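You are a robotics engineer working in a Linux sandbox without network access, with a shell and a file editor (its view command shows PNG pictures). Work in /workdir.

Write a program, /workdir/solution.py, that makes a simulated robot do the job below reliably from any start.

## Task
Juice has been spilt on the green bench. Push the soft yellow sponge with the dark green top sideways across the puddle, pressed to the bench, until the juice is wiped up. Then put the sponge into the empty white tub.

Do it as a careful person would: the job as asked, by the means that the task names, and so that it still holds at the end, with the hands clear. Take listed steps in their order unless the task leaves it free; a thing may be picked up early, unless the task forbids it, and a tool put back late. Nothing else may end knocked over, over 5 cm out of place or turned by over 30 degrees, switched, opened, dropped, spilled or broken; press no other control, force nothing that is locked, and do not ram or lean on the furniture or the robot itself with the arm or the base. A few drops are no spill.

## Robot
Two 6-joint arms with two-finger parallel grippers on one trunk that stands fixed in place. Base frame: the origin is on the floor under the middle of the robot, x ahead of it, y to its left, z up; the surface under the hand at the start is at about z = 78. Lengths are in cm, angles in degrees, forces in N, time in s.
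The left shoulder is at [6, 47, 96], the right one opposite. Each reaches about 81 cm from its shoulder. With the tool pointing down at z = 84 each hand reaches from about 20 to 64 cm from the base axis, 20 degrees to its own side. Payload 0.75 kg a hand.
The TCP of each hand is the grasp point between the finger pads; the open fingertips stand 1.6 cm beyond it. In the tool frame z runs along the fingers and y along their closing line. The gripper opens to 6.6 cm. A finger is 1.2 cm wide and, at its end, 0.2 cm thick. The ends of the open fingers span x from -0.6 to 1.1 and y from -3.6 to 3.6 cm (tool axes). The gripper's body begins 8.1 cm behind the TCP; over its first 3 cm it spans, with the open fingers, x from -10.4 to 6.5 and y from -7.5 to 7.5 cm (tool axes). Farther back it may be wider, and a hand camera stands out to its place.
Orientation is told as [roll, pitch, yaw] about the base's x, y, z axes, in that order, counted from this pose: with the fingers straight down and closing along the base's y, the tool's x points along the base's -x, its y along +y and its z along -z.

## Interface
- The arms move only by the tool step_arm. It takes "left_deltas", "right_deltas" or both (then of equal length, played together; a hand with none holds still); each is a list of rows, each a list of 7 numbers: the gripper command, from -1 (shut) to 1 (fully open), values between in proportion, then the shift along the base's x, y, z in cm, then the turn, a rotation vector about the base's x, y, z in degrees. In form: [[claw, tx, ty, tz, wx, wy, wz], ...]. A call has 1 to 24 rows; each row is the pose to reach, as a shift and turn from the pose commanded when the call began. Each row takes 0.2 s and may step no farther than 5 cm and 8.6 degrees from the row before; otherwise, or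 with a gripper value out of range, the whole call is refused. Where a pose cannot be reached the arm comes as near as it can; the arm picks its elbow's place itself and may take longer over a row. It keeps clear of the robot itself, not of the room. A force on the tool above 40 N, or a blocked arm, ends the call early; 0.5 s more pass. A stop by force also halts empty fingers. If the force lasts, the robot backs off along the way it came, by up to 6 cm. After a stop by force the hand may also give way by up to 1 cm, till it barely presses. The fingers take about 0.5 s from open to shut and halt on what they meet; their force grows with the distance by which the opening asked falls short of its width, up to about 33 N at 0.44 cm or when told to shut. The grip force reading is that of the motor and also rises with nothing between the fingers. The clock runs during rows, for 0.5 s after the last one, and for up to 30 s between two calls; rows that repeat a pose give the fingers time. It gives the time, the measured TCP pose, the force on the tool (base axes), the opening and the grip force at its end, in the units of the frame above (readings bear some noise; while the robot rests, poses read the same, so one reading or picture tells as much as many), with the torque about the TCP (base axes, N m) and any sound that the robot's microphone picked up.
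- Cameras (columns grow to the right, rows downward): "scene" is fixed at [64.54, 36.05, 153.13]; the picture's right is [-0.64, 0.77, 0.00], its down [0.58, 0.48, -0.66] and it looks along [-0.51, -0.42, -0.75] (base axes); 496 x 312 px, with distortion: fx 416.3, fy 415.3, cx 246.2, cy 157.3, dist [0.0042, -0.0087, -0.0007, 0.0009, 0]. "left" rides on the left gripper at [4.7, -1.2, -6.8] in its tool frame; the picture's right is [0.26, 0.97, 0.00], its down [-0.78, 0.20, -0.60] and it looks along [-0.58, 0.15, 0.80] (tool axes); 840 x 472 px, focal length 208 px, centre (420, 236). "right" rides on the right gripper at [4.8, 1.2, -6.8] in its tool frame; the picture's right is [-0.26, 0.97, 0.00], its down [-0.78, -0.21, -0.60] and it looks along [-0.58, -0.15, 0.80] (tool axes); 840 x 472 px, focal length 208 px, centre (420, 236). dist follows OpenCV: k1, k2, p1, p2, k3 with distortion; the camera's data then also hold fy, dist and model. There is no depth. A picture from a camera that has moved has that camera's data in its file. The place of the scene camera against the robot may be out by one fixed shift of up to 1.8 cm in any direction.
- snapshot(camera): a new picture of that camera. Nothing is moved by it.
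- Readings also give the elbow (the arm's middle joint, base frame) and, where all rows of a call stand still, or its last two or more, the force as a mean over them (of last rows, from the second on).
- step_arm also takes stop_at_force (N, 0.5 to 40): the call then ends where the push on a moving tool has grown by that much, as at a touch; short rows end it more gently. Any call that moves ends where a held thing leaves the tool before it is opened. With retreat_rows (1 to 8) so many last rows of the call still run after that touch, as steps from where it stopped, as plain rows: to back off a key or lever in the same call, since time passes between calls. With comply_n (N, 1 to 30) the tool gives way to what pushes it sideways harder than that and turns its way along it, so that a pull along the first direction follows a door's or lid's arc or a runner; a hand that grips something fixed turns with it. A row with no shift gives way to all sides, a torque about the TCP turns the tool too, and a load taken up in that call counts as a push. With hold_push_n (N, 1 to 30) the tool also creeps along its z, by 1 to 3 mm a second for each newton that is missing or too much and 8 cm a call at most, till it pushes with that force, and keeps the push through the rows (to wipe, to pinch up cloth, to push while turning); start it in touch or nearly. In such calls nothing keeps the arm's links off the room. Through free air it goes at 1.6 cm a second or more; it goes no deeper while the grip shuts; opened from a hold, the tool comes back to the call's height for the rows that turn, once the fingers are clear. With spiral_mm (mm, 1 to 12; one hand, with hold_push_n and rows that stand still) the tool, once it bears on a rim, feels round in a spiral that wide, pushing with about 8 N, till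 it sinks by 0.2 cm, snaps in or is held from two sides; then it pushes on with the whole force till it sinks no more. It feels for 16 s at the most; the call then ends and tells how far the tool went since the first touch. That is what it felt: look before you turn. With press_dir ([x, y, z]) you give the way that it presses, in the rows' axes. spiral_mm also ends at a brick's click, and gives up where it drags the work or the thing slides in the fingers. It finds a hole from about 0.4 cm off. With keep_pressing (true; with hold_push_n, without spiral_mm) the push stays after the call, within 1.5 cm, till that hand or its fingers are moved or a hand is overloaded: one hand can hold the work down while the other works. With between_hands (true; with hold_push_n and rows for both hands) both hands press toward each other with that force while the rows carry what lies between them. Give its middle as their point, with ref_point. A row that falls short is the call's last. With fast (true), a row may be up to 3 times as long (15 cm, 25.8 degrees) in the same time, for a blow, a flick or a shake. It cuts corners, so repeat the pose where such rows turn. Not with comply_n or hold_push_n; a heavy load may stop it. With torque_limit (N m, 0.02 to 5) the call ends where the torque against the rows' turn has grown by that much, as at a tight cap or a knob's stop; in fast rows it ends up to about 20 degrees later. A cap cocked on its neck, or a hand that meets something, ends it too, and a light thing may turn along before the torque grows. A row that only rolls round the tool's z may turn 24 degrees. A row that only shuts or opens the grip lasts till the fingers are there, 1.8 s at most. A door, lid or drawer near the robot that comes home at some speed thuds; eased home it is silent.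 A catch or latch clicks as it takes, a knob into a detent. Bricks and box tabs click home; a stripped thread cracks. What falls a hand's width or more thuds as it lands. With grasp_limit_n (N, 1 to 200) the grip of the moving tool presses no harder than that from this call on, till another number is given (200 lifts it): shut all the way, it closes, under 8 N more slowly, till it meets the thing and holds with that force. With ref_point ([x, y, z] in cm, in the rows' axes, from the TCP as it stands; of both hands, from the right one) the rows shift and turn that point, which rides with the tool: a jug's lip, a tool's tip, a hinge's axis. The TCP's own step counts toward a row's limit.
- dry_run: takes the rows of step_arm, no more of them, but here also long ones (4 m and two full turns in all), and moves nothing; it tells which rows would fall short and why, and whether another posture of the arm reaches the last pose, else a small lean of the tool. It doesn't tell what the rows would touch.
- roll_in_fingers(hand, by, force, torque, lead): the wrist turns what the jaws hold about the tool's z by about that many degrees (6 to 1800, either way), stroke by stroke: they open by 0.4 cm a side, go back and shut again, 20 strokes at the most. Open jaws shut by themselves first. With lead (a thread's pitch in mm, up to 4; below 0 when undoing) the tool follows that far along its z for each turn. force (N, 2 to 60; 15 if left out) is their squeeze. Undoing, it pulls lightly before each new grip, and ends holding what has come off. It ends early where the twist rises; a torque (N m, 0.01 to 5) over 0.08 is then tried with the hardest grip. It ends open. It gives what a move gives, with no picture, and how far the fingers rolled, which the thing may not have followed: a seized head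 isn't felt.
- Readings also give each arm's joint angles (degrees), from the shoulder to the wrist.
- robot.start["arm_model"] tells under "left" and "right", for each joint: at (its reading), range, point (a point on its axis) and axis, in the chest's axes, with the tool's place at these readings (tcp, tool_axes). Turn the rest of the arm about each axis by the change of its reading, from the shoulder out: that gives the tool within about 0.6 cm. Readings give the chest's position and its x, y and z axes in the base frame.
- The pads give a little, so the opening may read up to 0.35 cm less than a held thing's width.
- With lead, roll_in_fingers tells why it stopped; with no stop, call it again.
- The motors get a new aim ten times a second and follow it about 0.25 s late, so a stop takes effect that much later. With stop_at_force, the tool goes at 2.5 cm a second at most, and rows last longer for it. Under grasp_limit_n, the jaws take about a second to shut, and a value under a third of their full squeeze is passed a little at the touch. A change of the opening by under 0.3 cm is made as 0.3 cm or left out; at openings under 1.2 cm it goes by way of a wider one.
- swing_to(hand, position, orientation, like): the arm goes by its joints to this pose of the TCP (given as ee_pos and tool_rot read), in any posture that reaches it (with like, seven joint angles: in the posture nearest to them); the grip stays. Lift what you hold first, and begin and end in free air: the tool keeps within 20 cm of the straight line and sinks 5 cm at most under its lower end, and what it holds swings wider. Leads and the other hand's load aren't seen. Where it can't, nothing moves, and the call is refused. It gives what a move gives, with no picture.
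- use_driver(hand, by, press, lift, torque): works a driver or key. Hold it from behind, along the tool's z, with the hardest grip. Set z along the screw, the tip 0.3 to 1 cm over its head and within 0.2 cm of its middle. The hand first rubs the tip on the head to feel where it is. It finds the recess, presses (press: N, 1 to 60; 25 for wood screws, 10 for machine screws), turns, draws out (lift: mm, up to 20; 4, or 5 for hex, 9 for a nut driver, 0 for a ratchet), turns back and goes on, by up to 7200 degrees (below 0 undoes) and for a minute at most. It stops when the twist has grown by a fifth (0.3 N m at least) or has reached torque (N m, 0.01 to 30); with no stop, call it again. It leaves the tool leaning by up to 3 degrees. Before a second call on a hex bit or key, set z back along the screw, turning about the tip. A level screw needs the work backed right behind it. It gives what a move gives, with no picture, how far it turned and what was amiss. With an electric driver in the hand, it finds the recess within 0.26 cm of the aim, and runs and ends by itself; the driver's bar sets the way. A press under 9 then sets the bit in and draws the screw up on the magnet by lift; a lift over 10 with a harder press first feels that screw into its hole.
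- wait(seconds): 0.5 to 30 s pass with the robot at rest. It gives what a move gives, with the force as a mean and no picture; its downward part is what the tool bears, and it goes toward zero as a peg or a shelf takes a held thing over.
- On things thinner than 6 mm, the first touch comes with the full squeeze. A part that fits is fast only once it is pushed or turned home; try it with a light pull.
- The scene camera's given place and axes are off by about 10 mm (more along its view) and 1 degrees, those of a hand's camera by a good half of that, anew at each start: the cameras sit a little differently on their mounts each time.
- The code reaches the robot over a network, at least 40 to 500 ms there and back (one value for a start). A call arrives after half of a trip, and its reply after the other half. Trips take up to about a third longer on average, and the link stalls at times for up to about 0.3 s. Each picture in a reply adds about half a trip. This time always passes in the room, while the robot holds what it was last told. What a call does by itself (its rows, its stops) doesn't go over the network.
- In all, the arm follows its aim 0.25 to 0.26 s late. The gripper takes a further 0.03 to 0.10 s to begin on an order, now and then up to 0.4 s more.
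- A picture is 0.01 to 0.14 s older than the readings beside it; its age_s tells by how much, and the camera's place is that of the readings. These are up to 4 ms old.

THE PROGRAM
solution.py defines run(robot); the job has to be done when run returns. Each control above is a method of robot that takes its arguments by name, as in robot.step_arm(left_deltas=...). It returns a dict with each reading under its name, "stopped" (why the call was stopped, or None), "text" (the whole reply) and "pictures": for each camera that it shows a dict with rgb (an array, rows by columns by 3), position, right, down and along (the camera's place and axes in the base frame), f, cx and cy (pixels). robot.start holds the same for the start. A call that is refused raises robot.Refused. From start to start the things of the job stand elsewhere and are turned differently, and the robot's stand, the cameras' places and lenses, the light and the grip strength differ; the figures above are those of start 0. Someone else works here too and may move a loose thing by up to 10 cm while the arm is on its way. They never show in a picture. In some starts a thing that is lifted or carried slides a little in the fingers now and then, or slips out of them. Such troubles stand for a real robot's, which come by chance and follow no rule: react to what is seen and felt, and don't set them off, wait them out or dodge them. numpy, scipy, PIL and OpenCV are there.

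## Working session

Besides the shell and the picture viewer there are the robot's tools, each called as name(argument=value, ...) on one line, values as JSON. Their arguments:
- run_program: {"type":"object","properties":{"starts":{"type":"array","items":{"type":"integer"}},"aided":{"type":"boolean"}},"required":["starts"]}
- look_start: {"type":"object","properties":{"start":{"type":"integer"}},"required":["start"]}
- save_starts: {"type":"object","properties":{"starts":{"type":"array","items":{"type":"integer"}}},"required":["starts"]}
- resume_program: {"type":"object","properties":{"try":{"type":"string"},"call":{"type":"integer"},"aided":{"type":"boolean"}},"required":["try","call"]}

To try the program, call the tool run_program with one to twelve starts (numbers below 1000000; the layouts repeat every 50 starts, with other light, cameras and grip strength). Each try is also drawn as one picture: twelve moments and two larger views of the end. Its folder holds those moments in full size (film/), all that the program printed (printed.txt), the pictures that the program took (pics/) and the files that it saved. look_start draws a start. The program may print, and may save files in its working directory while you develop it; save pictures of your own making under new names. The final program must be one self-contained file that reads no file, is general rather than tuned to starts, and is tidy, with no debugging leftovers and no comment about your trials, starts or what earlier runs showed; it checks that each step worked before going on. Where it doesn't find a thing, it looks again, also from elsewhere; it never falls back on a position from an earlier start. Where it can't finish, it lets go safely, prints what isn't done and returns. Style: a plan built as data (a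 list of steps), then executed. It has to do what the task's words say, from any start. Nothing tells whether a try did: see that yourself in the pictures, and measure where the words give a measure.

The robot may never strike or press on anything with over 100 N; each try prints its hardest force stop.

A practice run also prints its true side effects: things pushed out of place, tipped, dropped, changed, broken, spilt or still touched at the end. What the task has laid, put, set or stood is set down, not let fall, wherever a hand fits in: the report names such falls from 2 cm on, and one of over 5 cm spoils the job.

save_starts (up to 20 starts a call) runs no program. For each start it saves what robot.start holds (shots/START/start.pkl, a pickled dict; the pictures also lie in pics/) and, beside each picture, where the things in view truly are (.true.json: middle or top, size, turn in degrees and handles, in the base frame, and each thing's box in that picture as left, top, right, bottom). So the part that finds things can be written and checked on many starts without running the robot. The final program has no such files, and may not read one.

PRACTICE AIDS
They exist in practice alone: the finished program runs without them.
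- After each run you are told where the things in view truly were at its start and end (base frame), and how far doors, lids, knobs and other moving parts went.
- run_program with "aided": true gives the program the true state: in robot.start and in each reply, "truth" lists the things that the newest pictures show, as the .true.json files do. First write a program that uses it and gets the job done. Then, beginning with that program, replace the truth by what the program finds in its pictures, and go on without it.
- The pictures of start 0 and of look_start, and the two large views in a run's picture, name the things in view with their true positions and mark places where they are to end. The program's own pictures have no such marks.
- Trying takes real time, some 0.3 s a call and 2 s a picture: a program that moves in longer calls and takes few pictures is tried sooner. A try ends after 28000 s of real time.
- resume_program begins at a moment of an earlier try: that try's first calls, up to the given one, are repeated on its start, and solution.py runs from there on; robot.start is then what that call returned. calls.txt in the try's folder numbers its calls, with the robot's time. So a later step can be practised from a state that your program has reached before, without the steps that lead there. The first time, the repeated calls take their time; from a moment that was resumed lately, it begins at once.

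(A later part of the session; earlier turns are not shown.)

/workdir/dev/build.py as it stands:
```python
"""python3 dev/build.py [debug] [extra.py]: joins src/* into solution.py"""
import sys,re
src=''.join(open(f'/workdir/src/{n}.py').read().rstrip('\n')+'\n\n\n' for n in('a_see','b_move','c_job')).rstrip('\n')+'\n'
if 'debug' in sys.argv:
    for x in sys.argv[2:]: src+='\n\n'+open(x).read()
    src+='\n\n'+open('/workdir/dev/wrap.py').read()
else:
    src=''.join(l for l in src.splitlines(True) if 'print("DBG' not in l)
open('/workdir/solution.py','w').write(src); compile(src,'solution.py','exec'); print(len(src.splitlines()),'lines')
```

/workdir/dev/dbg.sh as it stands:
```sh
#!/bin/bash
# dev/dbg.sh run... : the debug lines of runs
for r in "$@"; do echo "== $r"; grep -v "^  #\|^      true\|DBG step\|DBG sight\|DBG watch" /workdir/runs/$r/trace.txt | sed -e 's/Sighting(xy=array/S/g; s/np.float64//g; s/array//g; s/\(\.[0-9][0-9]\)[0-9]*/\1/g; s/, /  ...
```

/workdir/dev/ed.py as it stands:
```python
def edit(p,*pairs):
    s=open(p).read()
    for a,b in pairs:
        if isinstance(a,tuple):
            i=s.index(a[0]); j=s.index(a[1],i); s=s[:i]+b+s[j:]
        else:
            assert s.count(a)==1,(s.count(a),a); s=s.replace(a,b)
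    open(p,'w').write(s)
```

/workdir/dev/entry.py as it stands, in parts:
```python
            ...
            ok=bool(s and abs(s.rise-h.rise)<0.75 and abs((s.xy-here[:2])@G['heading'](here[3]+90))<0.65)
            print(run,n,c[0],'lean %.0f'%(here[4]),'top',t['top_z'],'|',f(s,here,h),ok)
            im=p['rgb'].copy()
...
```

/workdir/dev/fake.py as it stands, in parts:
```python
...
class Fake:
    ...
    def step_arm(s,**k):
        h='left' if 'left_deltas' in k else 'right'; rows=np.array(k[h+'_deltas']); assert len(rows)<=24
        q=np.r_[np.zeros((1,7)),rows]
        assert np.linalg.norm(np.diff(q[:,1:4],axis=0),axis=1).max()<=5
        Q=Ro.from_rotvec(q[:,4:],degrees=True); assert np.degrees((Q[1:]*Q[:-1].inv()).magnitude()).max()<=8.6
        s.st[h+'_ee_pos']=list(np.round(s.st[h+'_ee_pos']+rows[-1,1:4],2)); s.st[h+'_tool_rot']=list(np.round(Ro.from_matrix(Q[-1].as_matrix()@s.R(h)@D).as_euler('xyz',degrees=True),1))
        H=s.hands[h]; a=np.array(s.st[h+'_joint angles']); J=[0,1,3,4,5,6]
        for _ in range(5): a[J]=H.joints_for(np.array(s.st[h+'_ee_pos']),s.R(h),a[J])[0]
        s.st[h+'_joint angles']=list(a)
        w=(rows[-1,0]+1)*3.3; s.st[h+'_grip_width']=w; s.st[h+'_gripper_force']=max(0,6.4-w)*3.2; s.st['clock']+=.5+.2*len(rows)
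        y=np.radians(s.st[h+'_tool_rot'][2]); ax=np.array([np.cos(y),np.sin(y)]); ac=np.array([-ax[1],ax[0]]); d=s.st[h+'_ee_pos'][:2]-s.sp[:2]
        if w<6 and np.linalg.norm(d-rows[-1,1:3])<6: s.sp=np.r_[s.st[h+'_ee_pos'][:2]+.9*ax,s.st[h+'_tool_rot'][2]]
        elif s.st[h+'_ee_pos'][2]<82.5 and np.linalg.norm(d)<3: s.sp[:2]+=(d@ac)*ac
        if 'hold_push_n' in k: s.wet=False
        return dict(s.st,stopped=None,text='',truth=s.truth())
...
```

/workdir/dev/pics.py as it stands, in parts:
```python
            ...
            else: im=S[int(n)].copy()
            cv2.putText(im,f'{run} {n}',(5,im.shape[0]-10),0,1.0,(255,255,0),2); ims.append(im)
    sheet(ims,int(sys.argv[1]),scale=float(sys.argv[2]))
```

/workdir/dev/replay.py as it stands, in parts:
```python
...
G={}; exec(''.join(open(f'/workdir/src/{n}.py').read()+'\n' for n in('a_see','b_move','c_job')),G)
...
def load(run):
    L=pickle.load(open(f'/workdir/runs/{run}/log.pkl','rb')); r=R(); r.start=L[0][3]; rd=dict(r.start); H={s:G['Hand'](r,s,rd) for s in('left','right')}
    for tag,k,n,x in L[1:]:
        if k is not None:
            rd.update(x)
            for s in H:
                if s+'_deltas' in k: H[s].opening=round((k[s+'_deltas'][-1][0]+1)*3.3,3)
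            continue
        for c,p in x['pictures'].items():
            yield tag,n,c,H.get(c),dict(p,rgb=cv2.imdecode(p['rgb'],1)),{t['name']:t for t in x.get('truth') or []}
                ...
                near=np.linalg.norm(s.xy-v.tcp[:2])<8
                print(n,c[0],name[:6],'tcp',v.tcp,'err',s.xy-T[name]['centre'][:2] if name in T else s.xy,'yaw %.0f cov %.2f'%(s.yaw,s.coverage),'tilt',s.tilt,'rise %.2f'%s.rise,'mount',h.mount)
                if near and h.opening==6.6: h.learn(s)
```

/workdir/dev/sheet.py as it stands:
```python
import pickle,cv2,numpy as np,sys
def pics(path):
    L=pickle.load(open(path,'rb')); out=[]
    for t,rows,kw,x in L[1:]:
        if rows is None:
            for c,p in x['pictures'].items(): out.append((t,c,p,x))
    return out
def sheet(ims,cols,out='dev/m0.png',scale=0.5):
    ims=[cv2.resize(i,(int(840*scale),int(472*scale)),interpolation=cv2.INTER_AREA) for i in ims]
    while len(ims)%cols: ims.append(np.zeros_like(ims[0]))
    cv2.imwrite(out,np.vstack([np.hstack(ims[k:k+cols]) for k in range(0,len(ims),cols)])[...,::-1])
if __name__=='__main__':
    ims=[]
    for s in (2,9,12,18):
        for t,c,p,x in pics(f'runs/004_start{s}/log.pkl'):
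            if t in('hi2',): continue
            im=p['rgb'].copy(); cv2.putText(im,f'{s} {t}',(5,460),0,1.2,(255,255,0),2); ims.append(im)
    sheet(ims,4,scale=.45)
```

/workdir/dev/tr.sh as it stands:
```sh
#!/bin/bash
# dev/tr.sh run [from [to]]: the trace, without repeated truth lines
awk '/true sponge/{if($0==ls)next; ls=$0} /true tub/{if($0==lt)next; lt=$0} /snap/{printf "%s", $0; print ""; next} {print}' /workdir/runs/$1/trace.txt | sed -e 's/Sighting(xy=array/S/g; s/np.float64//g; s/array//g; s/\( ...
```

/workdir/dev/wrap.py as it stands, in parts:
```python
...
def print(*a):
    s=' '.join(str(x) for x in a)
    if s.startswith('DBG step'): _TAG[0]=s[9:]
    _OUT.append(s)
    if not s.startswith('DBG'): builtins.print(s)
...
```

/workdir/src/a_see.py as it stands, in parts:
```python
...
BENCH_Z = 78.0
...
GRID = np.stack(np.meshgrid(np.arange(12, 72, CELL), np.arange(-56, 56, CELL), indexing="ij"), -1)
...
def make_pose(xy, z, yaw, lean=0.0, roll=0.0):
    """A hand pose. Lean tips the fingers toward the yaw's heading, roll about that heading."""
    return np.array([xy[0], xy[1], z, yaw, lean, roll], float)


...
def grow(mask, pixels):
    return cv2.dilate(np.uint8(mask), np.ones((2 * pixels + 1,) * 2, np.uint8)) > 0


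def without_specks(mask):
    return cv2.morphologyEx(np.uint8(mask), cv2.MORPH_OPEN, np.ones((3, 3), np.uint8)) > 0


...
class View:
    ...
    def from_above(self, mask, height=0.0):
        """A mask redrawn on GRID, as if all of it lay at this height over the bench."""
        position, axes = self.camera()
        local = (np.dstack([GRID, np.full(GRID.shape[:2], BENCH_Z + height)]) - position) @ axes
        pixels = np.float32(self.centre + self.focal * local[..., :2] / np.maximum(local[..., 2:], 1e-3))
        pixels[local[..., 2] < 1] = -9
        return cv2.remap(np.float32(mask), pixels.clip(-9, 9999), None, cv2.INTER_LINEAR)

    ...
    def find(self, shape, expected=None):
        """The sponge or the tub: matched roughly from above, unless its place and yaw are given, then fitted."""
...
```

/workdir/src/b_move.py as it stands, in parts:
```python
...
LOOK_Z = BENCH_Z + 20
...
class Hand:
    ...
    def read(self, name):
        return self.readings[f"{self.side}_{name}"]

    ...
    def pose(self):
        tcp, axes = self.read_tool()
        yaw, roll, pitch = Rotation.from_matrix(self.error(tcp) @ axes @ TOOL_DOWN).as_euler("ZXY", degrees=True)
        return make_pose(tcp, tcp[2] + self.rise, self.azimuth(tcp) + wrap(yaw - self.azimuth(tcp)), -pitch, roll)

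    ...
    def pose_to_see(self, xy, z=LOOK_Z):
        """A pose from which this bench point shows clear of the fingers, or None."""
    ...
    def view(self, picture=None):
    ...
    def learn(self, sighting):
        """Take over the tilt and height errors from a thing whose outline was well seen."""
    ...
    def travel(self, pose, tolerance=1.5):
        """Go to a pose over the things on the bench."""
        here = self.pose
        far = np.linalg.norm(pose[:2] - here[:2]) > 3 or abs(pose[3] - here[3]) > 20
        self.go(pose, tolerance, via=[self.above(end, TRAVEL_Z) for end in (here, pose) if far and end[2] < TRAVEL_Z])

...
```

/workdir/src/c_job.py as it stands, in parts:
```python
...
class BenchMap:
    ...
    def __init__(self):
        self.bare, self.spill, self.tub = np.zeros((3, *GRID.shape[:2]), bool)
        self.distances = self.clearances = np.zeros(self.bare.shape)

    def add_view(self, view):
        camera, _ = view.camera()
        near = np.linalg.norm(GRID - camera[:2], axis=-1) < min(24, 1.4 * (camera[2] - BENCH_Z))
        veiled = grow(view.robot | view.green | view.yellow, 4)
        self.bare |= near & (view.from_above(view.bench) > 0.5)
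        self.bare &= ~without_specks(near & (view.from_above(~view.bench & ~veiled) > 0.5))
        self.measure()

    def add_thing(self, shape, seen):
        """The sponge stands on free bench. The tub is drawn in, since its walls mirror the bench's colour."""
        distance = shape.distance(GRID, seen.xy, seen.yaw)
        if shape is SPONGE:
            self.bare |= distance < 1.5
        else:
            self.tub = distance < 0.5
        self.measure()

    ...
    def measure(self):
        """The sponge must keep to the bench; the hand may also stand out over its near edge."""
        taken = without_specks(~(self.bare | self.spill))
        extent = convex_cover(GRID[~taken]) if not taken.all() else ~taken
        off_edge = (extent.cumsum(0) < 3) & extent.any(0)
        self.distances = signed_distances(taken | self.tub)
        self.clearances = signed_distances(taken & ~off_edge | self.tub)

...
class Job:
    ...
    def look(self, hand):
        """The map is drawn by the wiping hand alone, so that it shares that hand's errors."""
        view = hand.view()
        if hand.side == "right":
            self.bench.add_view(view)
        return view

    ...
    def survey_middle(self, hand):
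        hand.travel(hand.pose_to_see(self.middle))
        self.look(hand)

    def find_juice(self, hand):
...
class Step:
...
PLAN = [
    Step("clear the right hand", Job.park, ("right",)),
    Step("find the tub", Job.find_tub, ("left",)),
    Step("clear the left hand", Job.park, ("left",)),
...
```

View /workdir/dev/m0.png

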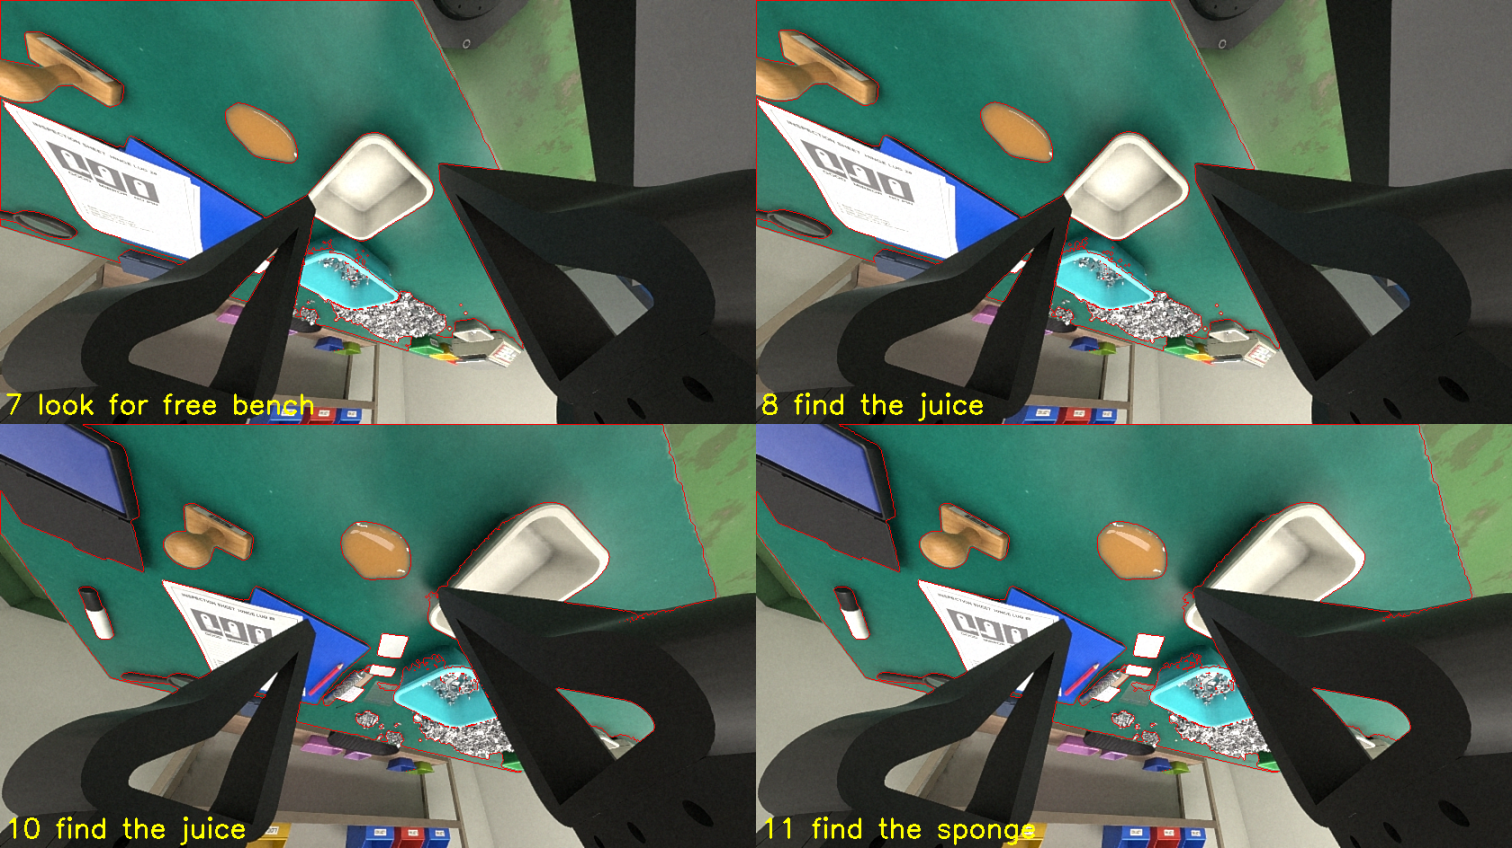

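```bash
cd /workdir && python3 - <<'EOF'
import sys; sys.path.insert(0,'dev')
from ed import edit
edit('src/c_job.py',
('''        self.distances = self.clearances = np.zeros(self.bare.shape)
''','''        self.distances = self.clearances = np.zeros(self.bare.shape)
        self.blur = np.full(self.bare.shape, np.inf)    # how far a tilt of the camera displaces each cell, per radian
'''),
(('    def add_view(self','    def add_thing'),'''    def add_view(self, view):
        """Each cell is judged by the latest view that saw it nearly as well as any did."""
        camera, _ = view.camera()
        height, aside = camera[2] - BENCH_Z, np.linalg.norm(GRID - camera[:2], axis=-1)
        blur = height + aside ** 2 / height
        bare = view.from_above(view.bench) > 0.5
        veiled = grow(view.robot | view.green | view.yellow, 4)
        taken = without_specks(view.from_above(~view.bench & ~veiled) > 0.5)
        judged = (aside < min(24, 1.4 * height)) & (bare | taken) & (blur < 1.2 * self.blur)
        self.bare[judged] = bare[judged]
        self.blur[judged] = np.minimum(self.blur, blur)[judged]
        self.measure()

'''),
('''    Step("clear the right hand", Job.park, ("right",)),
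''','''    Step("gauge the right hand on the sponge", Job.find_sponge, ("right",)),
    Step("clear the right hand", Job.park, ("right",)),
'''))
EOF
python3 dev/relay.py 011_start12 011_start0 011_start3 011_start7; python3 dev/build.py debug; python3 dev/fake.py 13 | tail -3
```

```text
DBG relay (np.float64(-1.9822054665923587), array([31.27, -1.37, 80.7 , 75.  ,  0.  ,  0.  ]), array([  31.5,   -0.5,   85. , -105. ,    0. ,    0. ]))
0.2528877258300781
DBG relay (np.float64(-0.17926910209001273), array([ 33.23,  -1.37,  80.7 , 105.  ,   0.  ,   0.  ]), array([ 33. ,  -0.5,  85. , -75. ,   0. ,   0. ]))
0.6916131973266602
DBG relay (np.float64(-0.17932409165827545), array([32.77, -1.37, 80.7 , 75.  ,  0.  ,  0.  ]), array([  33. ,   -0.5,   85. , -105. ,    0. ,    0. ]))
0.7119708061218262
DBG relay (np.float64(-0.24958249513133673), array([32.55, -1.28, 80.7 , 60.  ,  0.  ,  0.  ]), array([  33. ,   -0.5,   85. , -120. ,    0. ,    0. ]))
0.42839813232421875
1086 lines
The juice is wiped up and the sponge is in the tub.
13 90.89999999999999 [ 34.87  19.3  -69.  ] [ 34.3  19.5 -69. ]
```

View /workdir/dev/m0.png

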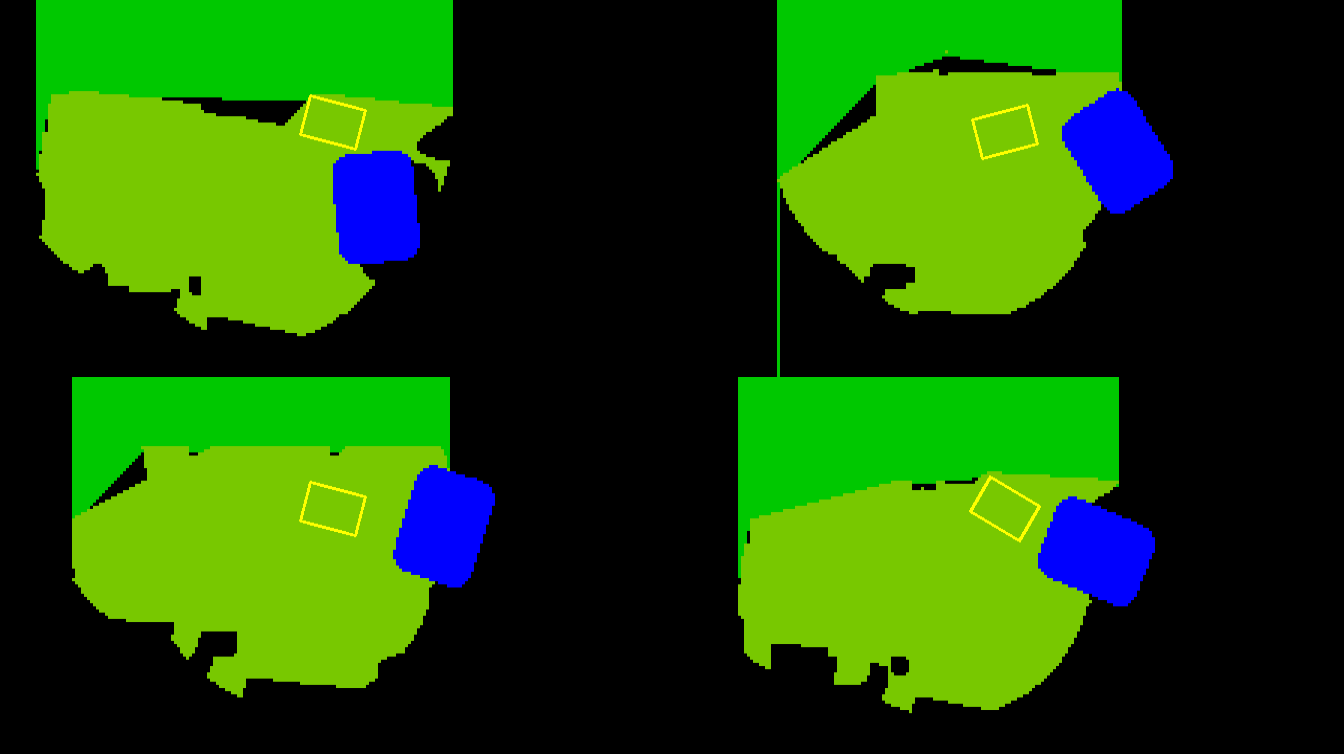

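```bash
cd /workdir && python3 - <<'EOF'
import sys; sys.path.insert(0,'dev')
from ed import edit
edit('src/c_job.py',
('''        hand.travel(hand.pose_to_see(self.middle))
        self.look(hand)
''','''        for pose in (make_pose(self.middle - [3, 7], LOOK_Z, 0), hand.pose_to_see(self.middle)):
            hand.travel(pose)
            self.look(hand)
'''),
('''        taken = without_specks(~(self.bare | self.spill))
''','''        taken = without_specks(~without_specks(self.bare | self.spill))
'''))
EOF
python3 dev/build.py debug; python3 dev/fake.py 13 | tail -1
```

```text
1087 lines
```

run_program(starts=[12,5,9,14], aided=true)

```text
start 12: the program ran to its end; ended at 133 s after 97 calls; force stops 0; side effects: none; picture: runs/012_start12/film.png
truly, at the start (base frame, cm): sponge middle [36.8, -31.7, 79.6]; spare tub middle [44.6, 6.6, 80.7], turned 4.0 degrees; ink pad middle [59.6, -39.0, 78.9], turned 90.0 degrees; rubber stamp middle [59.0, -25.0, 81.9], turned -90.0 degrees; ink pad lid middle [67.0, -39.0, 79.5], turned to 180.0 degrees (shut 0.0, open 180.0); hinge lug middle [60.8, 21.1, 80.1], turned -62.0 degrees; hinge lug middle [64.0, 13.1, 79.8], turned 178.0 degrees; white paper scrap middle [64.5, 4.5, 78.1], its own corners [[68.5, 3.6, 78.0], [66.4, 8.1, 78.0], [60.5, 5.4, 78.0], [62.6, 0.9, 78.0]], 100% lying open; hinge lug middle [64.7, 14.7, 79.8], turned 20.0 degrees; hinge lug middle [63.9, 17.6, 78.6], turned 169.0 degrees; turquoise parts tub middle [64.7, 20.8, 81.7], turned 82.0 degrees; hinge lug middle [63.8, 19.7, 79.6], turned -165.0 degrees; hinge lug middle [67.2, 13.5, 78.5], turned 28.0 degrees; hinge lug middle [64.4, 20.1, 79.2], turned -164.0 degrees; hinge lug middle [68.1, 11.8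, 78.6], turned 111.0 degrees; hinge lug middle [68.3, 13.0, 79.4], turned 173.0 degrees
truly, at the end (base frame, cm): sponge middle [45.6, 5.9, 80.0]; spare tub middle [44.0, 6.1, 80.7], turned 3.0 degrees; rubber stamp middle [59.0, -25.0, 81.9], turned -90.0 degrees; hinge lug middle [61.0, 29.8, 78.9], turned -92.0 degrees; hinge lug middle [61.0, 24.5, 80.0], turned 118.0 degrees; ink pad middle [59.6, -39.0, 78.9], turned 90.0 degrees; hinge lug middle [61.5, 23.0, 78.6], turned 100.0 degrees; hinge lug middle [63.6, 28.5, 78.5], turned -130.0 degrees; hinge lug middle [64.1, 25.8, 79.8], turned -39.0 degrees; hinge lug middle [61.8, 20.2, 78.5], turned -178.0 degrees; turquoise parts tub middle [64.7, 20.8, 81.7], turned 82.0 degrees; hinge lug middle [65.0, 24.4, 79.4], turned -65.0 degrees; hinge lug middle [65.1, 26.3, 79.2], turned -72.0 degrees; hinge lug middle [65.6, 29.2, 79.8], turned -125.0 degrees; hinge lug middle [63.4, 20.8, 79.2], turned -86.0 degrees; hinge lug middle [63.1, 17.4, 80.3], turned -43.0 degrees
truly, parts that move: ink pad lid turns from 0 (shut) to 180 (open) degrees: 180 at the start, 180 to 180 on the way, 180 at the end
The juice is wiped up and the sponge is in the tub.

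start 5: the program ran to its end; ended at 115 s after 88 calls; force stops 0; side effects: none; picture: runs/012_start5/film.png
truly, at the start (base frame, cm): sponge middle [36.5, -28.1, 79.6]; spare tub middle [36.2, 11.2, 80.7], turned -96.0 degrees; rubber stamp middle [54.0, -25.0, 81.9], turned -90.0 degrees; hinge lug middle [54.2, 14.3, 79.8], turned 56.0 degrees; hinge lug middle [54.4, 13.1, 78.6], turned 59.0 degrees; hinge lug middle [54.2, 16.0, 79.4], turned -39.0 degrees; hinge lug middle [54.8, 20.5, 79.2], turned 116.0 degrees; hinge lug middle [55.8, 15.7, 79.2], turned 178.0 degrees; hinge lug middle [55.7, 17.9, 79.2], turned 125.0 degrees; hinge lug middle [55.8, 21.1, 80.1], turned -62.0 degrees; hinge lug middle [57.9, 13.1, 79.2], turned -18.0 degrees; ink pad middle [54.6, -39.0, 78.9], turned 90.0 degrees; hinge lug middle [59.0, 12.7, 79.5], turned 93.0 degrees; hinge lug middle [54.7, 22.3, 78.6], turned -112.0 degrees; hinge lug middle [58.1, 17.4, 80.3], turned -43.0 degrees; hinge lug middle [58.4, 16.5, 79.4], turned 1.0 degrees
truly, at the end (base frame, cm): sponge middle [36.2, 10.8, 80.0]; spare tub middle [36.4, 11.4, 80.7], turned -96.0 degrees; rubber stamp middle [54.0, -25.0, 81.9], turned -90.0 degrees; hinge lug middle [54.2, 25.0, 79.7], turned 165.0 degrees; hinge lug middle [56.0, 29.8, 78.9], turned -92.0 degrees; hinge lug middle [55.6, 26.7, 79.9], turned -76.0 degrees; hinge lug middle [54.7, 22.3, 78.6], turned -112.0 degrees; hinge lug middle [56.0, 24.5, 80.0], turned 118.0 degrees; hinge lug middle [55.8, 21.1, 80.1], turned -62.0 degrees; hinge lug middle [54.8, 20.5, 79.2], turned 116.0 degrees; ink pad middle [54.6, -39.0, 78.9], turned 90.0 degrees; hinge lug middle [56.4, 25.0, 79.2], turned -140.0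 degrees; hinge lug middle [56.5, 23.0, 78.6], turned 100.0 degrees; hinge lug middle [58.6, 28.5, 78.5], turned -130.0 degrees; hinge lug middle [54.2, 16.0, 79.4], turned -39.0 degrees; hinge lug middle [59.1, 25.8, 79.8], turned -39.0 degrees
truly, parts that move: ink pad lid turns from 0 (shut) to 180 (open) degrees: 180 at the start, 180 to 180 on the way, 180 at the end
The juice is wiped up and the sponge is in the tub.

start 9: the program ran to its end; ended at 134 s after 103 calls; force stops 0; side effects: none; picture: runs/012_start9/film.png
truly, at the start (base frame, cm): sponge middle [36.1, -21.9, 79.6]; spare tub middle [29.4, 8.1, 80.7], turned 111.0 degrees; white paper scrap middle [59.5, 9.5, 78.1], its own corners [[63.5, 8.6, 78.0], [61.4, 13.1, 78.0], [55.5, 10.4, 78.0], [57.6, 5.9, 78.0]], 100% lying open; hinge lug middle [55.7, 22.9, 79.2], turned 125.0 degrees; hinge lug middle [54.8, 25.5, 79.2], turned 116.0 degrees; hinge lug middle [59.0, 18.1, 79.8], turned 178.0 degrees; hinge lug middle [58.4, 21.5, 79.4], turned 1.0 degrees; hinge lug middle [58.1, 22.4, 80.3], turned -43.0 degrees; hinge lug middle [59.7, 19.7, 79.8], turned 20.0 degrees; hinge lug middle [55.8, 26.1, 80.1], turned -62.0 degrees; rubber stamp middle [54.0, -20.0, 81.9], turned -90.0 degrees; hinge lug middle [56.8, 25.2, 78.5], turned -178.0 degrees; hinge lug middle [58.9, 22.6, 78.6], turned 169.0 degrees; turquoise parts tub middle [59.7, 25.8, 81.7], turned 82.0 degrees; hinge lug middle [58.8, 24.7, 79.6], turned -165.0 degrees; hinge lug middle [56.0, 29.5, 80.0], turned 118.0 degrees
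truly, at the end (base frame, cm): sponge middle [28.7, 7.9, 80.0]; spare tub middle [28.8, 8.4, 80.7], turned 112.0 degrees; hinge lug middle [54.2, 30.0, 79.7], turned 165.0 degrees; hinge lug middle [54.8, 25.5, 79.2], turned 116.0 degrees; hinge lug middle [55.8, 26.1, 80.1], turned -62.0 degrees; ink pad middle [54.6, -34.0, 78.9], turned 90.0 degrees; rubber stamp middle [54.0, -20.0, 81.9], turned -90.0 degrees; hinge lug middle [56.0, 29.5, 80.0], turned 118.0 degrees; hinge lug middle [55.6, 31.7, 79.9], turned -76.0 degrees; hinge lug middle [56.0, 34.8, 78.9], turned -92.0 degrees; hinge lug middle [56.5, 28.0, 78.6], turned 100.0 degrees; hinge lug middle [55.7, 22.9, 79.2], turned 125.0 degrees; hinge lug middle [56.4, 30.0, 79.2], turned -140.0 degrees; hinge lug middle [56.8, 25.2, 78.5], turned -178.0 degrees; hinge lug middle [58.1, 22.4, 80.3], turned -43.0 degrees; hinge lug middle [59.1, 30.8, 79.8], turned -39.0 degrees
truly, parts that move: ink pad lid turns from 0 (shut) to 180 (open) degrees: 180 at the start, 180 to 180 on the way, 180 at the end
The juice is wiped up and the sponge is in the tub.

start 14: the program ran to its end; ended at 118 s after 89 calls; force stops 0; side effects: none; picture: runs/012_start14/film.png
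truly, at the start (base frame, cm): sponge middle [30.9, -17.7, 79.6]; spare tub middle [36.2, 9.1, 80.7], turned 92.0 degrees; rubber stamp middle [54.0, -25.0, 81.9], turned -90.0 degrees; ink pad middle [54.6, -39.0, 78.9], turned 90.0 degrees; ink pad lid middle [62.0, -39.0, 79.5], turned to 180.0 degrees (shut 0.0, open 180.0); hinge lug middle [54.2, 14.3, 79.8], turned 56.0 degrees; hinge lug middle [54.4, 13.1, 78.6], turned 59.0 degrees; hinge lug middle [54.2, 16.0, 79.4], turned -39.0 degrees; white paper scrap middle [59.5, 4.5, 78.1], its own corners [[63.5, 3.6, 78.0], [61.4, 8.1, 78.0], [55.5, 5.4, 78.0], [57.6, 0.9, 78.0]], 100% lying open; hinge lug middle [54.8, 20.5, 79.2], turned 116.0 degrees; hinge lug middle [55.8, 15.7, 79.2], turned 178.0 degrees; hinge lug middle [55.7, 17.9, 79.2], turned 125.0 degrees; hinge lug middle [55.8, 21.1, 80.1], turned -62.0 degrees; hinge lug middle [57.9, 13.1, 79.2], turned -18.0 degrees; hinge lug middle [59.0, 12.7, 79.5], turned 93.0 degrees; hinge lug middle [54.7, 22.3, 78.6], turned -112.0 degrees
truly, at the end (base frame, cm): sponge middle [36.0, 8.7, 80.0]; spare tub middle [36.0, 9.3, 80.7], turned 92.0 degrees; rubber stamp middle [54.0, -25.0, 81.9], turned -90.0 degrees; hinge lug middle [54.2, 25.0, 79.7], turned 165.0 degrees; hinge lug middle [56.0, 29.8, 78.9], turned -92.0 degrees; hinge lug middle [55.6, 26.7, 79.9], turned -76.0 degrees; hinge lug middle [54.7, 22.3, 78.6], turned -112.0 degrees; hinge lug middle [56.0, 24.5, 80.0], turned 118.0 degrees; hinge lug middle [55.8, 21.1, 80.1], turned -62.0 degrees; hinge lug middle [54.8, 20.5, 79.2], turned 116.0 degrees; ink pad middle [54.6, -39.0, 78.9], turned 90.0 degrees; hinge lug middle [56.4, 25.0, 79.2], turned -140.0 degrees; hinge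 lug middle [56.5, 23.0, 78.6], turned 100.0 degrees; hinge lug middle [58.6, 28.5, 78.5], turned -130.0 degrees; hinge lug middle [59.1, 25.8, 79.8], turned -39.0 degrees; hinge lug middle [54.2, 16.0, 79.4], turned -39.0 degrees
truly, parts that move: ink pad lid turns from 0 (shut) to 180 (open) degrees: 180 at the start, 180 to 180 on the way, 180 at the end
The juice is wiped up and the sponge is in the tub.
```

```bash
cd /workdir; dev/dbg.sh 012_start12 012_start5 012_start9 012_start14
```

```text
== 012_start12
puddle [51.15 -7.17] 43.29;entry (([1.01 0.13]) 0.88 (0.03) (3.17));held_at [ 36.65 -32.98 80.75 27.37 0.3 0.21] [-3. -1.85] -0.12;stroke [ 56.06 -14.45 48.12 -5.46] 41.47 12.0;stroke [ 50.55 -5.31 57.51 -13.18] 41.47 12.0;stroke [ 54.62 -15.73 46.01 -5.99] 41.47 12.0;relay ((-1.59) ([33. -5.9 80.75 90. 0.3 0. ]) ([ 33. -5. 85. -90. 16. 0.]));between 0.0;left [];in tub 0.0 0.0;entry (([ 1.37 -0.16]) 0.91 (0.07) (-2.19));held_at [ 33.59 -4.48 80.89 -84.59 14.52 0.21] [ 2.87 -0.45] -0.38;tub 0.0 S([44.84 6.29]) yaw=(6.65) cov=0.44 tilt=([2.3 0.21]) rise=(0.25));between 5.75;between 6.0;between 0.0;in tub 51.21 0.0;The juice is wiped up and the sponge is in the tub.;
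  #42 t54.0 r n20 d[-8.54  3.72  0.07] -> [52.49, -13.25, 80.01] rot [0.4, -10.9, 39.2] F [-4.5, -1.3, 1.3] w 3.90 g 6.9 P stopped in row 17 (right hand): the held thing left the tool; 
== 012_start5
puddle [45. -7.49] 43.65;entry (([ 1.39 -0.09]) 0.91 (-0.06) (-1.49));held_at [ 35.64 -27.33 80.7 8.96 0.47 0.14] [-3.38 -1.72] -0.07;stroke [ 50.51 -14.58 39.46 -3.7 ] 45.45 0.0;stroke [ 41.08 -2.77 51.77 -13.29] 45.45 0.0;stroke [ 49.24 -15.86 36.77 -3.59] 45.45 0.0;relay ((-0.85) ([ 33.23 -4.37 80.7 105. 0.47 0. ]) ([ 33. -3.5 85. -75. 8. 0. ]));between 0.0;left [];in tub 0.0 0.0;entry (([1.08 0.13]) 0.91 (-0.00) (1.71));held_at [ 31.95 -2.11 81.01 -78.51 8.35 -0.04] [-4.47 -2.68] 0.42;tub 0.0 S([36.56 11.13]) yaw=(81.59) cov=0.58 tilt=([-3.08 -0.97]) rise=(0.52));between 0.0;in tub 49.59 0.0;The juice is wiped up and the sponge is in the tub.;
== 012_start9
puddle [45.5 -2.36] 42.69;entry (([0.79 0.24]) 0.83 (0.04) (4.80));held_at [ 37.16 -22.57 80.78 99.72 -0.3 -0.26] [-2.75 0.17] -0.13;stroke [51.26 -8.93 41.88 -0.66] 48.57 10.0;stroke [42.8 1.14 52.55 -7.46] 48.57 10.0;stroke [ 49.96 -10.4 40.21 -1.8 ] 48.57 10.0;relay ((-0.90) ([ 30.23 -7.37 80.78 105. -0.3 0. ]) ([ 30. -6.5 85. -75. 12. 0. ]));between 0.0;left [];in tub 0.0 0.0;entry (([ 1.36 -0.1 ]) 0.86 (-0.08) (-4.06));held_at [ 31.09 -4.66 80.82 -73.37 12.38 -0.27] [-0.08 -4.33] 0.13;tub 0.0 None;tub 0.0 None;tub 6.0 None;tub -6.0 S([29.29 8.19]) yaw=(110.53) cov=0.36 tilt=([-1.63 -2.56]) rise=(-0.11));tub -6.0 S([29.24 8.16]) yaw=(110.36) cov=0.36 tilt=([-1.67 -2.46]) rise=(-0.14));between 0.0;in tub 48.89 0.0;The juice is wiped up and the sponge is in the tub.;
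  #32 t37.2 r n2 d[0.6  0.42 4.52] -> [37.06, -22.68, 83.66] rot [1.5, -1.7, 99.8] F [-1.6, -0.9, -0.6] w 3.90 g 5.9  stopped in row 2 (right hand): the held thing left the tool; 
== 012_start14
puddle [47.01 -7.4 ] 42.56;entry (([0.82 0.02]) 0.91 (-0.14) (2.34));held_at [ 29.86 -17.78 80.69 40.91 0.14 -0.02] [ 0.39 -1.73] 0.07;stroke [ 52.23 -14.5 42.49 -4.44] 44.06 2.0;stroke [ 44.55 -3.84 53.59 -13.18] 44.06 2.0;stroke [ 50.87 -15.81 40.78 -5.4 ] 44.06 2.0;relay ((-0.94) ([28.27 -5.87 80.69 75. 0.14 0. ]) ([ 28.5 -5. 85. -105. 8. 0. ]));between 0.0;left [];in tub 0.0 0.0;entry (([ 1.16 -0.15]) 0.86 (-0.00) (-2.19));held_at [ 29.19 -3.85 80.59 -101.08 5.88 -0.4 ] [ 1.36 -0.33] -0.07;tub 0.0 S([36.21 8.58]) yaw=(94.58) cov=0.33 tilt=([ 1.61 -0.09]) rise=(0.23));between 0.0;in tub 54.12 0.0;The juice is wiped up and the sponge is in the tub.;
```

View /workdir/runs/012_start9/film.png

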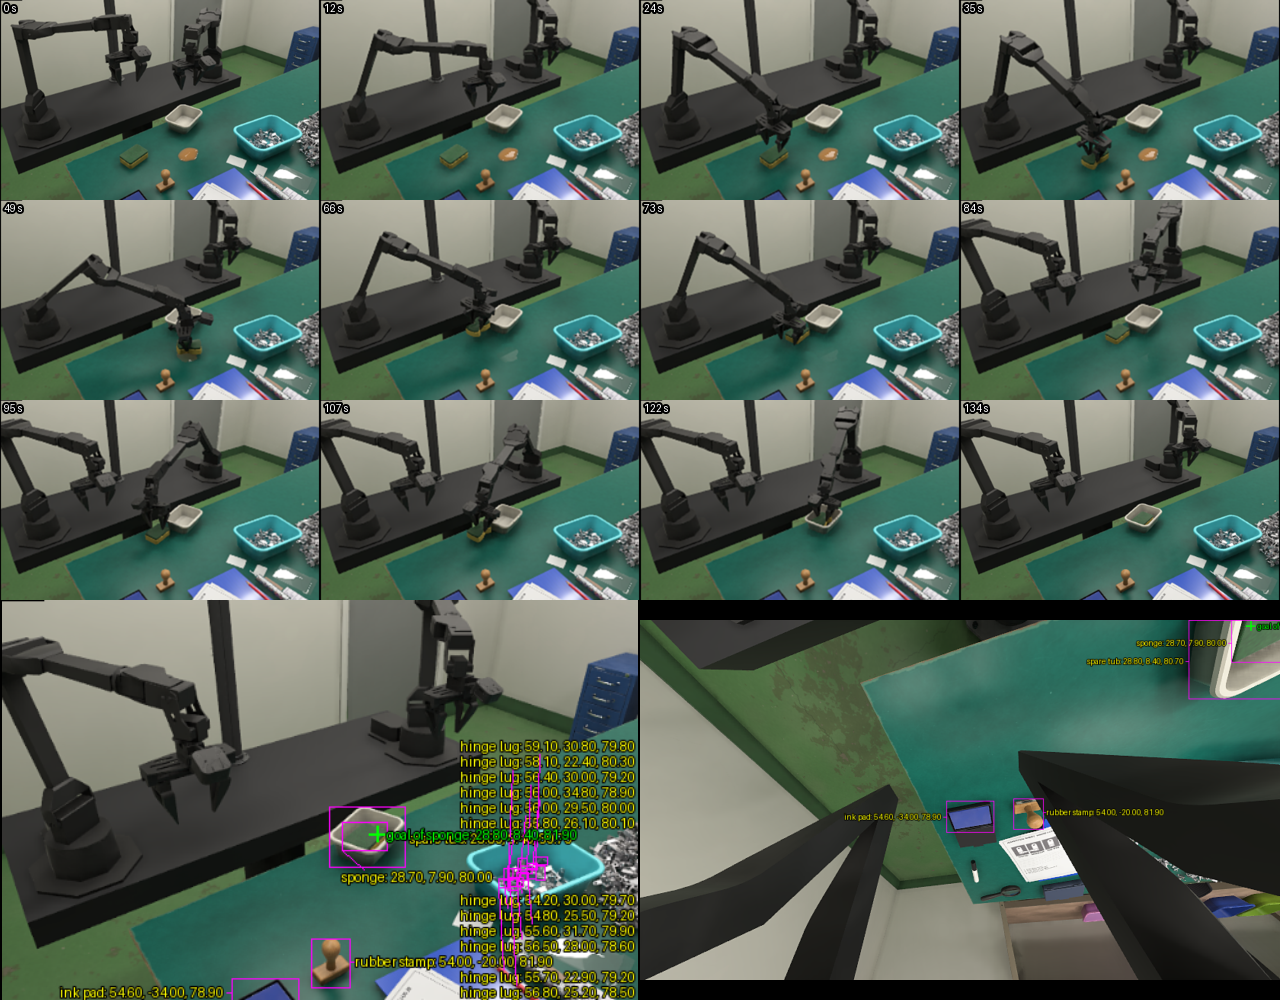

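```bash
cd /workdir && W=150 dev/tr.sh 012_start12 "DBG tub" "DBG in tub" | grep -v "DBG step"; grep -B3 "DBG tub" runs/012_start{9,14,12}/trace.txt | grep snap | tr '\n' ' '
```

```text
DBG tub 0.0 S([44.84 6.29]) yaw=(6.65) coverage=0.44 tilt=([2.3 0.21]) rise=(0.25))
 #81 t105.4 l n1 d[ 0.1 0.04 -1.55] -> [44.38 6.35 87.37] rot [-1.4 -7.2 7.3] F [11.7 -13.1 1.9] w 3.88 g 6.0 
 true sponge [45.3 6.6 85.4] top 87.7 corners [[40.8 9.6 85.0] [41.1 3.3 84.2] [50.0 3.8 85.9] [49.3 10.1 84.1]]
 #82 t107.4 l n7 d[ 0.19 0.14 -5.67] -> [44.61 6.33 83.19] rot [-1.9 -7.9 6.8] F [1.4 -2.7 5.0] w 3.88 g 5.4 
 true sponge [45.5 6.5 81.2] top 83.5 corners [[41.1 9.6 80.8] [41.3 3.3 80.0] [50.1 3.6 81.8] [49.6 9.9 79.9]]
 #83 t108.5 l n2 d[ 0.19 -0.47 -0.56] -> [44.73 6.25 82.16] rot [-1.7 -7.8 7.1] F [-15.0 16.0 2.4] w 3.88 g 5.6 
 true sponge [45.6 6.4 80.3] top 82.5 corners [[41.2 9.5 79.7] [41.5 3.2 78.9] [50.2 3.6 81.2] [49.8 9.9 79.1]]
 #84 t110.7 l n3 d[0. 0. 0.] -> [44.8 6.19 82.16] rot [-1.8 -7.9 7.1] F [-6.7 7.9 3.7] w 6.59 g 0.0 
 true sponge [45.5 6.4 80.1] top 81.7 corners [[41.0 9.3 78.8] [41.1 3.3 81.3] [50.1 3.5 81.3] [49.9 9.6 78.8]]
 true tub [44.6 6.6 80.8] yaw 4.0
 #85 t113.4 l n10 d[-5.66 -0.7 1.07] -> [39.16 5.93 81.47] rot [-0.4 -7.2 6.8] F [15.9 -18.7 -5.2] w 6.57 g 0.2 
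 true sponge [41.6 6.1 80.0] top 81.6 corners [[37.1 9.1 80.1] [37.2 3.1 81.3] [46.1 3.2 78.7] [46.0 9.2 78.7]]
 true tub [40.8 6.0 80.7] yaw 4.0
 #86 snap left
 true sponge [41.6 6.1 80.0] top 81.6 corners [[37.1 9.1 80.1] [37.1 3.1 81.3] [46.1 3.2 78.7] [46.0 9.2 81.3]]
DBG between 5.75
 #87 t118.3 l n20 d[10.44 1.03 -0.44] -> [49.27 6.29 82.75] rot [-2.3 -8.0 6.7] F [-20.6 19.6 2.1] w 6.59 g 0.1 
 true sponge [47.2 6.0 80.1] top 81.8 corners [[42.1 7.9 79.0] [43.7 2.0 81.4] [52.3 4.1 81.2] [51.0 9.9 81.3]]
 true tub [45.3 6.2 80.7] yaw 10.0
 #88 t119.3 l n2 d[ 1.13 0.14 -0.01] -> [50.49 6.35 82.78] rot [-2.3 -7.9 6.8] F [-23.2 20.3 0.8] w 6.59 g 0.0 
 true sponge [48.5 6.1 80.1] top 81.8 corners [[43.4 8.0 78.9] [44.9 2.1 81.4] [53.5 4.2 81.3] [52.2 10.0 81.3]]
 true tub [46.5 6.3 80.7] yaw 10.0
 #89 snap left
 true sponge [48.5 6.1 80.1] top 81.8 corners [[43.4 8.0 78.9] [44.9 2.1 81.4] [53.5 4.2 81.2] [52.2 10.0 81.3]]
DBG between 6.0
 #90 t124.1 l n20 d[-11.55 -1.07 0.55] -> [39.15 6.01 81.47] rot [-0.4 -8.0 7.2] F [15.2 -17.6 -5.1] w 6.59 g 0.0 
 true sponge [46.0 6.3 80.0] top 81.6 corners [[41.4 9.1 81.3] [41.7 3.1 81.3] [50.6 3.5 78.7] [50.3 9.5 81.3]]
 true tub [44.3 6.4 80.7] yaw 5.0
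 #91 t125.0 l n1 d[-0.58 -0.04 -0.03] -> [38.61 5.98 81.5] rot [-0.5 -8.1 7.2] F [14.6 -17.7 -4.9] w 6.59 g 0.0 
 true sponge [45.7 5.9 80.1] top 81.6 corners [[41.2 8.8 81.3] [41.3 2.8 81.3] [50.2 2.9 78.8] [50.2 8.9 78.8]]
 true tub [44.1 6.1 80.8] yaw 3.0
 #92 snap left
 true sponge [45.7 5.9 80.1] top 81.7 corners [[41.2 8.8 81.3] [41.3 2.8 81.3] [50.2 2.9 78.8] [50.2 8.9 78.8]]
DBG between 0.0
 #93 t127.2 l n7 d[ 0.01 -0.25 5.3 ] -> [38.44 5.58 86.27] rot [-0.3 -7.5 6.8] F [0.2 -1.2 -8.7] w 6.59 g 0.0 
 true sponge [45.6 5.9 80.0] top 81.6 corners [[41.1 8.8 81.3] [41.2 2.8 81.3] [50.2 2.9 78.7] [50.1 8.9 81.3]]
 true tub [44.0 6.1 80.7] yaw 3.0
 #94 t130.0 l n10 d[ 5.75 1.8 10.63] -> [44.5 6.93 99.21] rot [-5.2 -5.3 -45.3] F [-11.5 8.5 -2.0] w 6.59 g 0.1 
 #95 snap left
DBG sight white tub S([44.3 5.68]) yaw=(4.72) coverage=0.94 tilt=([3.48 0.43]) rise=(0.02))
 #96 snap left
runs/012_start9/trace.txt-  #85 snap left runs/012_start9/trace.txt-  #87 snap left runs/012_start9/trace.txt-  #89 snap left runs/012_start9/trace.txt-  #91 snap left runs/012_start9/trace.txt-  #93 snap left runs/012_start14/trace.txt-  #78 snap left runs/012_start12/trace.txt-  #80 snap left 
```

```bash
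cd /workdir && cat > dev/slide.py <<'EOF'
import sys,re,numpy as np,cv2
sys.path.insert(0,'/workdir/dev')
from replay import *
from sheet import sheet
ims=[]
for run in sys.argv[1:]:
    tr=open(f'/workdir/runs/{run}/trace.txt').read()
    L=pickle.load(open(f'/workdir/runs/{run}/log.pkl','rb')); moves={n:x for t,k,n,x in L[1:] if k is not None}
    for tag,n,c,h,p,T in load(run):
        if h is None: continue
        v=h.view(p)
        if v.tcp[2]>84 and h.opening==6.6:
            s=v.find(G['SPONGE'])
            if s and np.linalg.norm(s.xy-v.tcp[:2])<8: h.learn(s)
        if tag.startswith('put') and v.tcp[2]<84:
            s=v.find(G['SPONGE']); zs=[moves[m][c+'_ee_pos'][2] for m in (n-2,n-1) if m in moves]
            print(run,n,'lean %.0f'%h.pose[4],'z',zs,'w',moves[n-1][c+'_grip_width'],'rise %.2f'%h.rise, s and 'cov %.2f depth %.2f off %s'%(s.coverage,81.2-(v.tcp[2]+s.rise-1.6),G['frame'](h.pose[3])@(s.xy-h.pose[:2])))
            im=p['rgb'].copy(); cv2.putText(im,f'{run} {n}',(5,460),0,1.0,(255,255,0),2); ims.append(im)
sheet(ims[:9],3,scale=0.7)
EOF
python3 dev/slide.py 012_start{12,5,9,14} 011_start{0,3,7}
```

```text
012_start12 86 lean 10 z [82.16, 81.47] w 6.57 rise -0.40 None
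012_start12 89 lean 10 z [82.75, 82.78] w 6.59 rise -0.40 None
012_start12 92 lean 11 z [81.47, 81.5] w 6.59 rise -0.40 None
012_start5 83 lean 4 z [81.17, 81.18] w 6.55 rise 0.40 cov 0.44 depth 1.39 off [ 6.3  -0.17]
012_start9 98 lean 8 z [81.7, 81.62] w 6.59 rise 0.13 cov 0.33 depth 1.09 off [ 5.89 -0.05]
012_start14 84 lean 1 z [81.67, 81.44] w 6.58 rise -0.07 cov 0.44 depth 1.43 off [5.99 0.1 ]
011_start0 80 lean -0 z [81.53, 81.51] w 6.6 rise 0.17 None
011_start3 78 lean -0 z [81.77, 81.83] w 6.6 rise -0.04 None
011_start7 80 lean 8 z [81.92, 81.55] w 6.6 rise 0.22 cov 0.72 depth 1.21 off [6.8  0.26]
```

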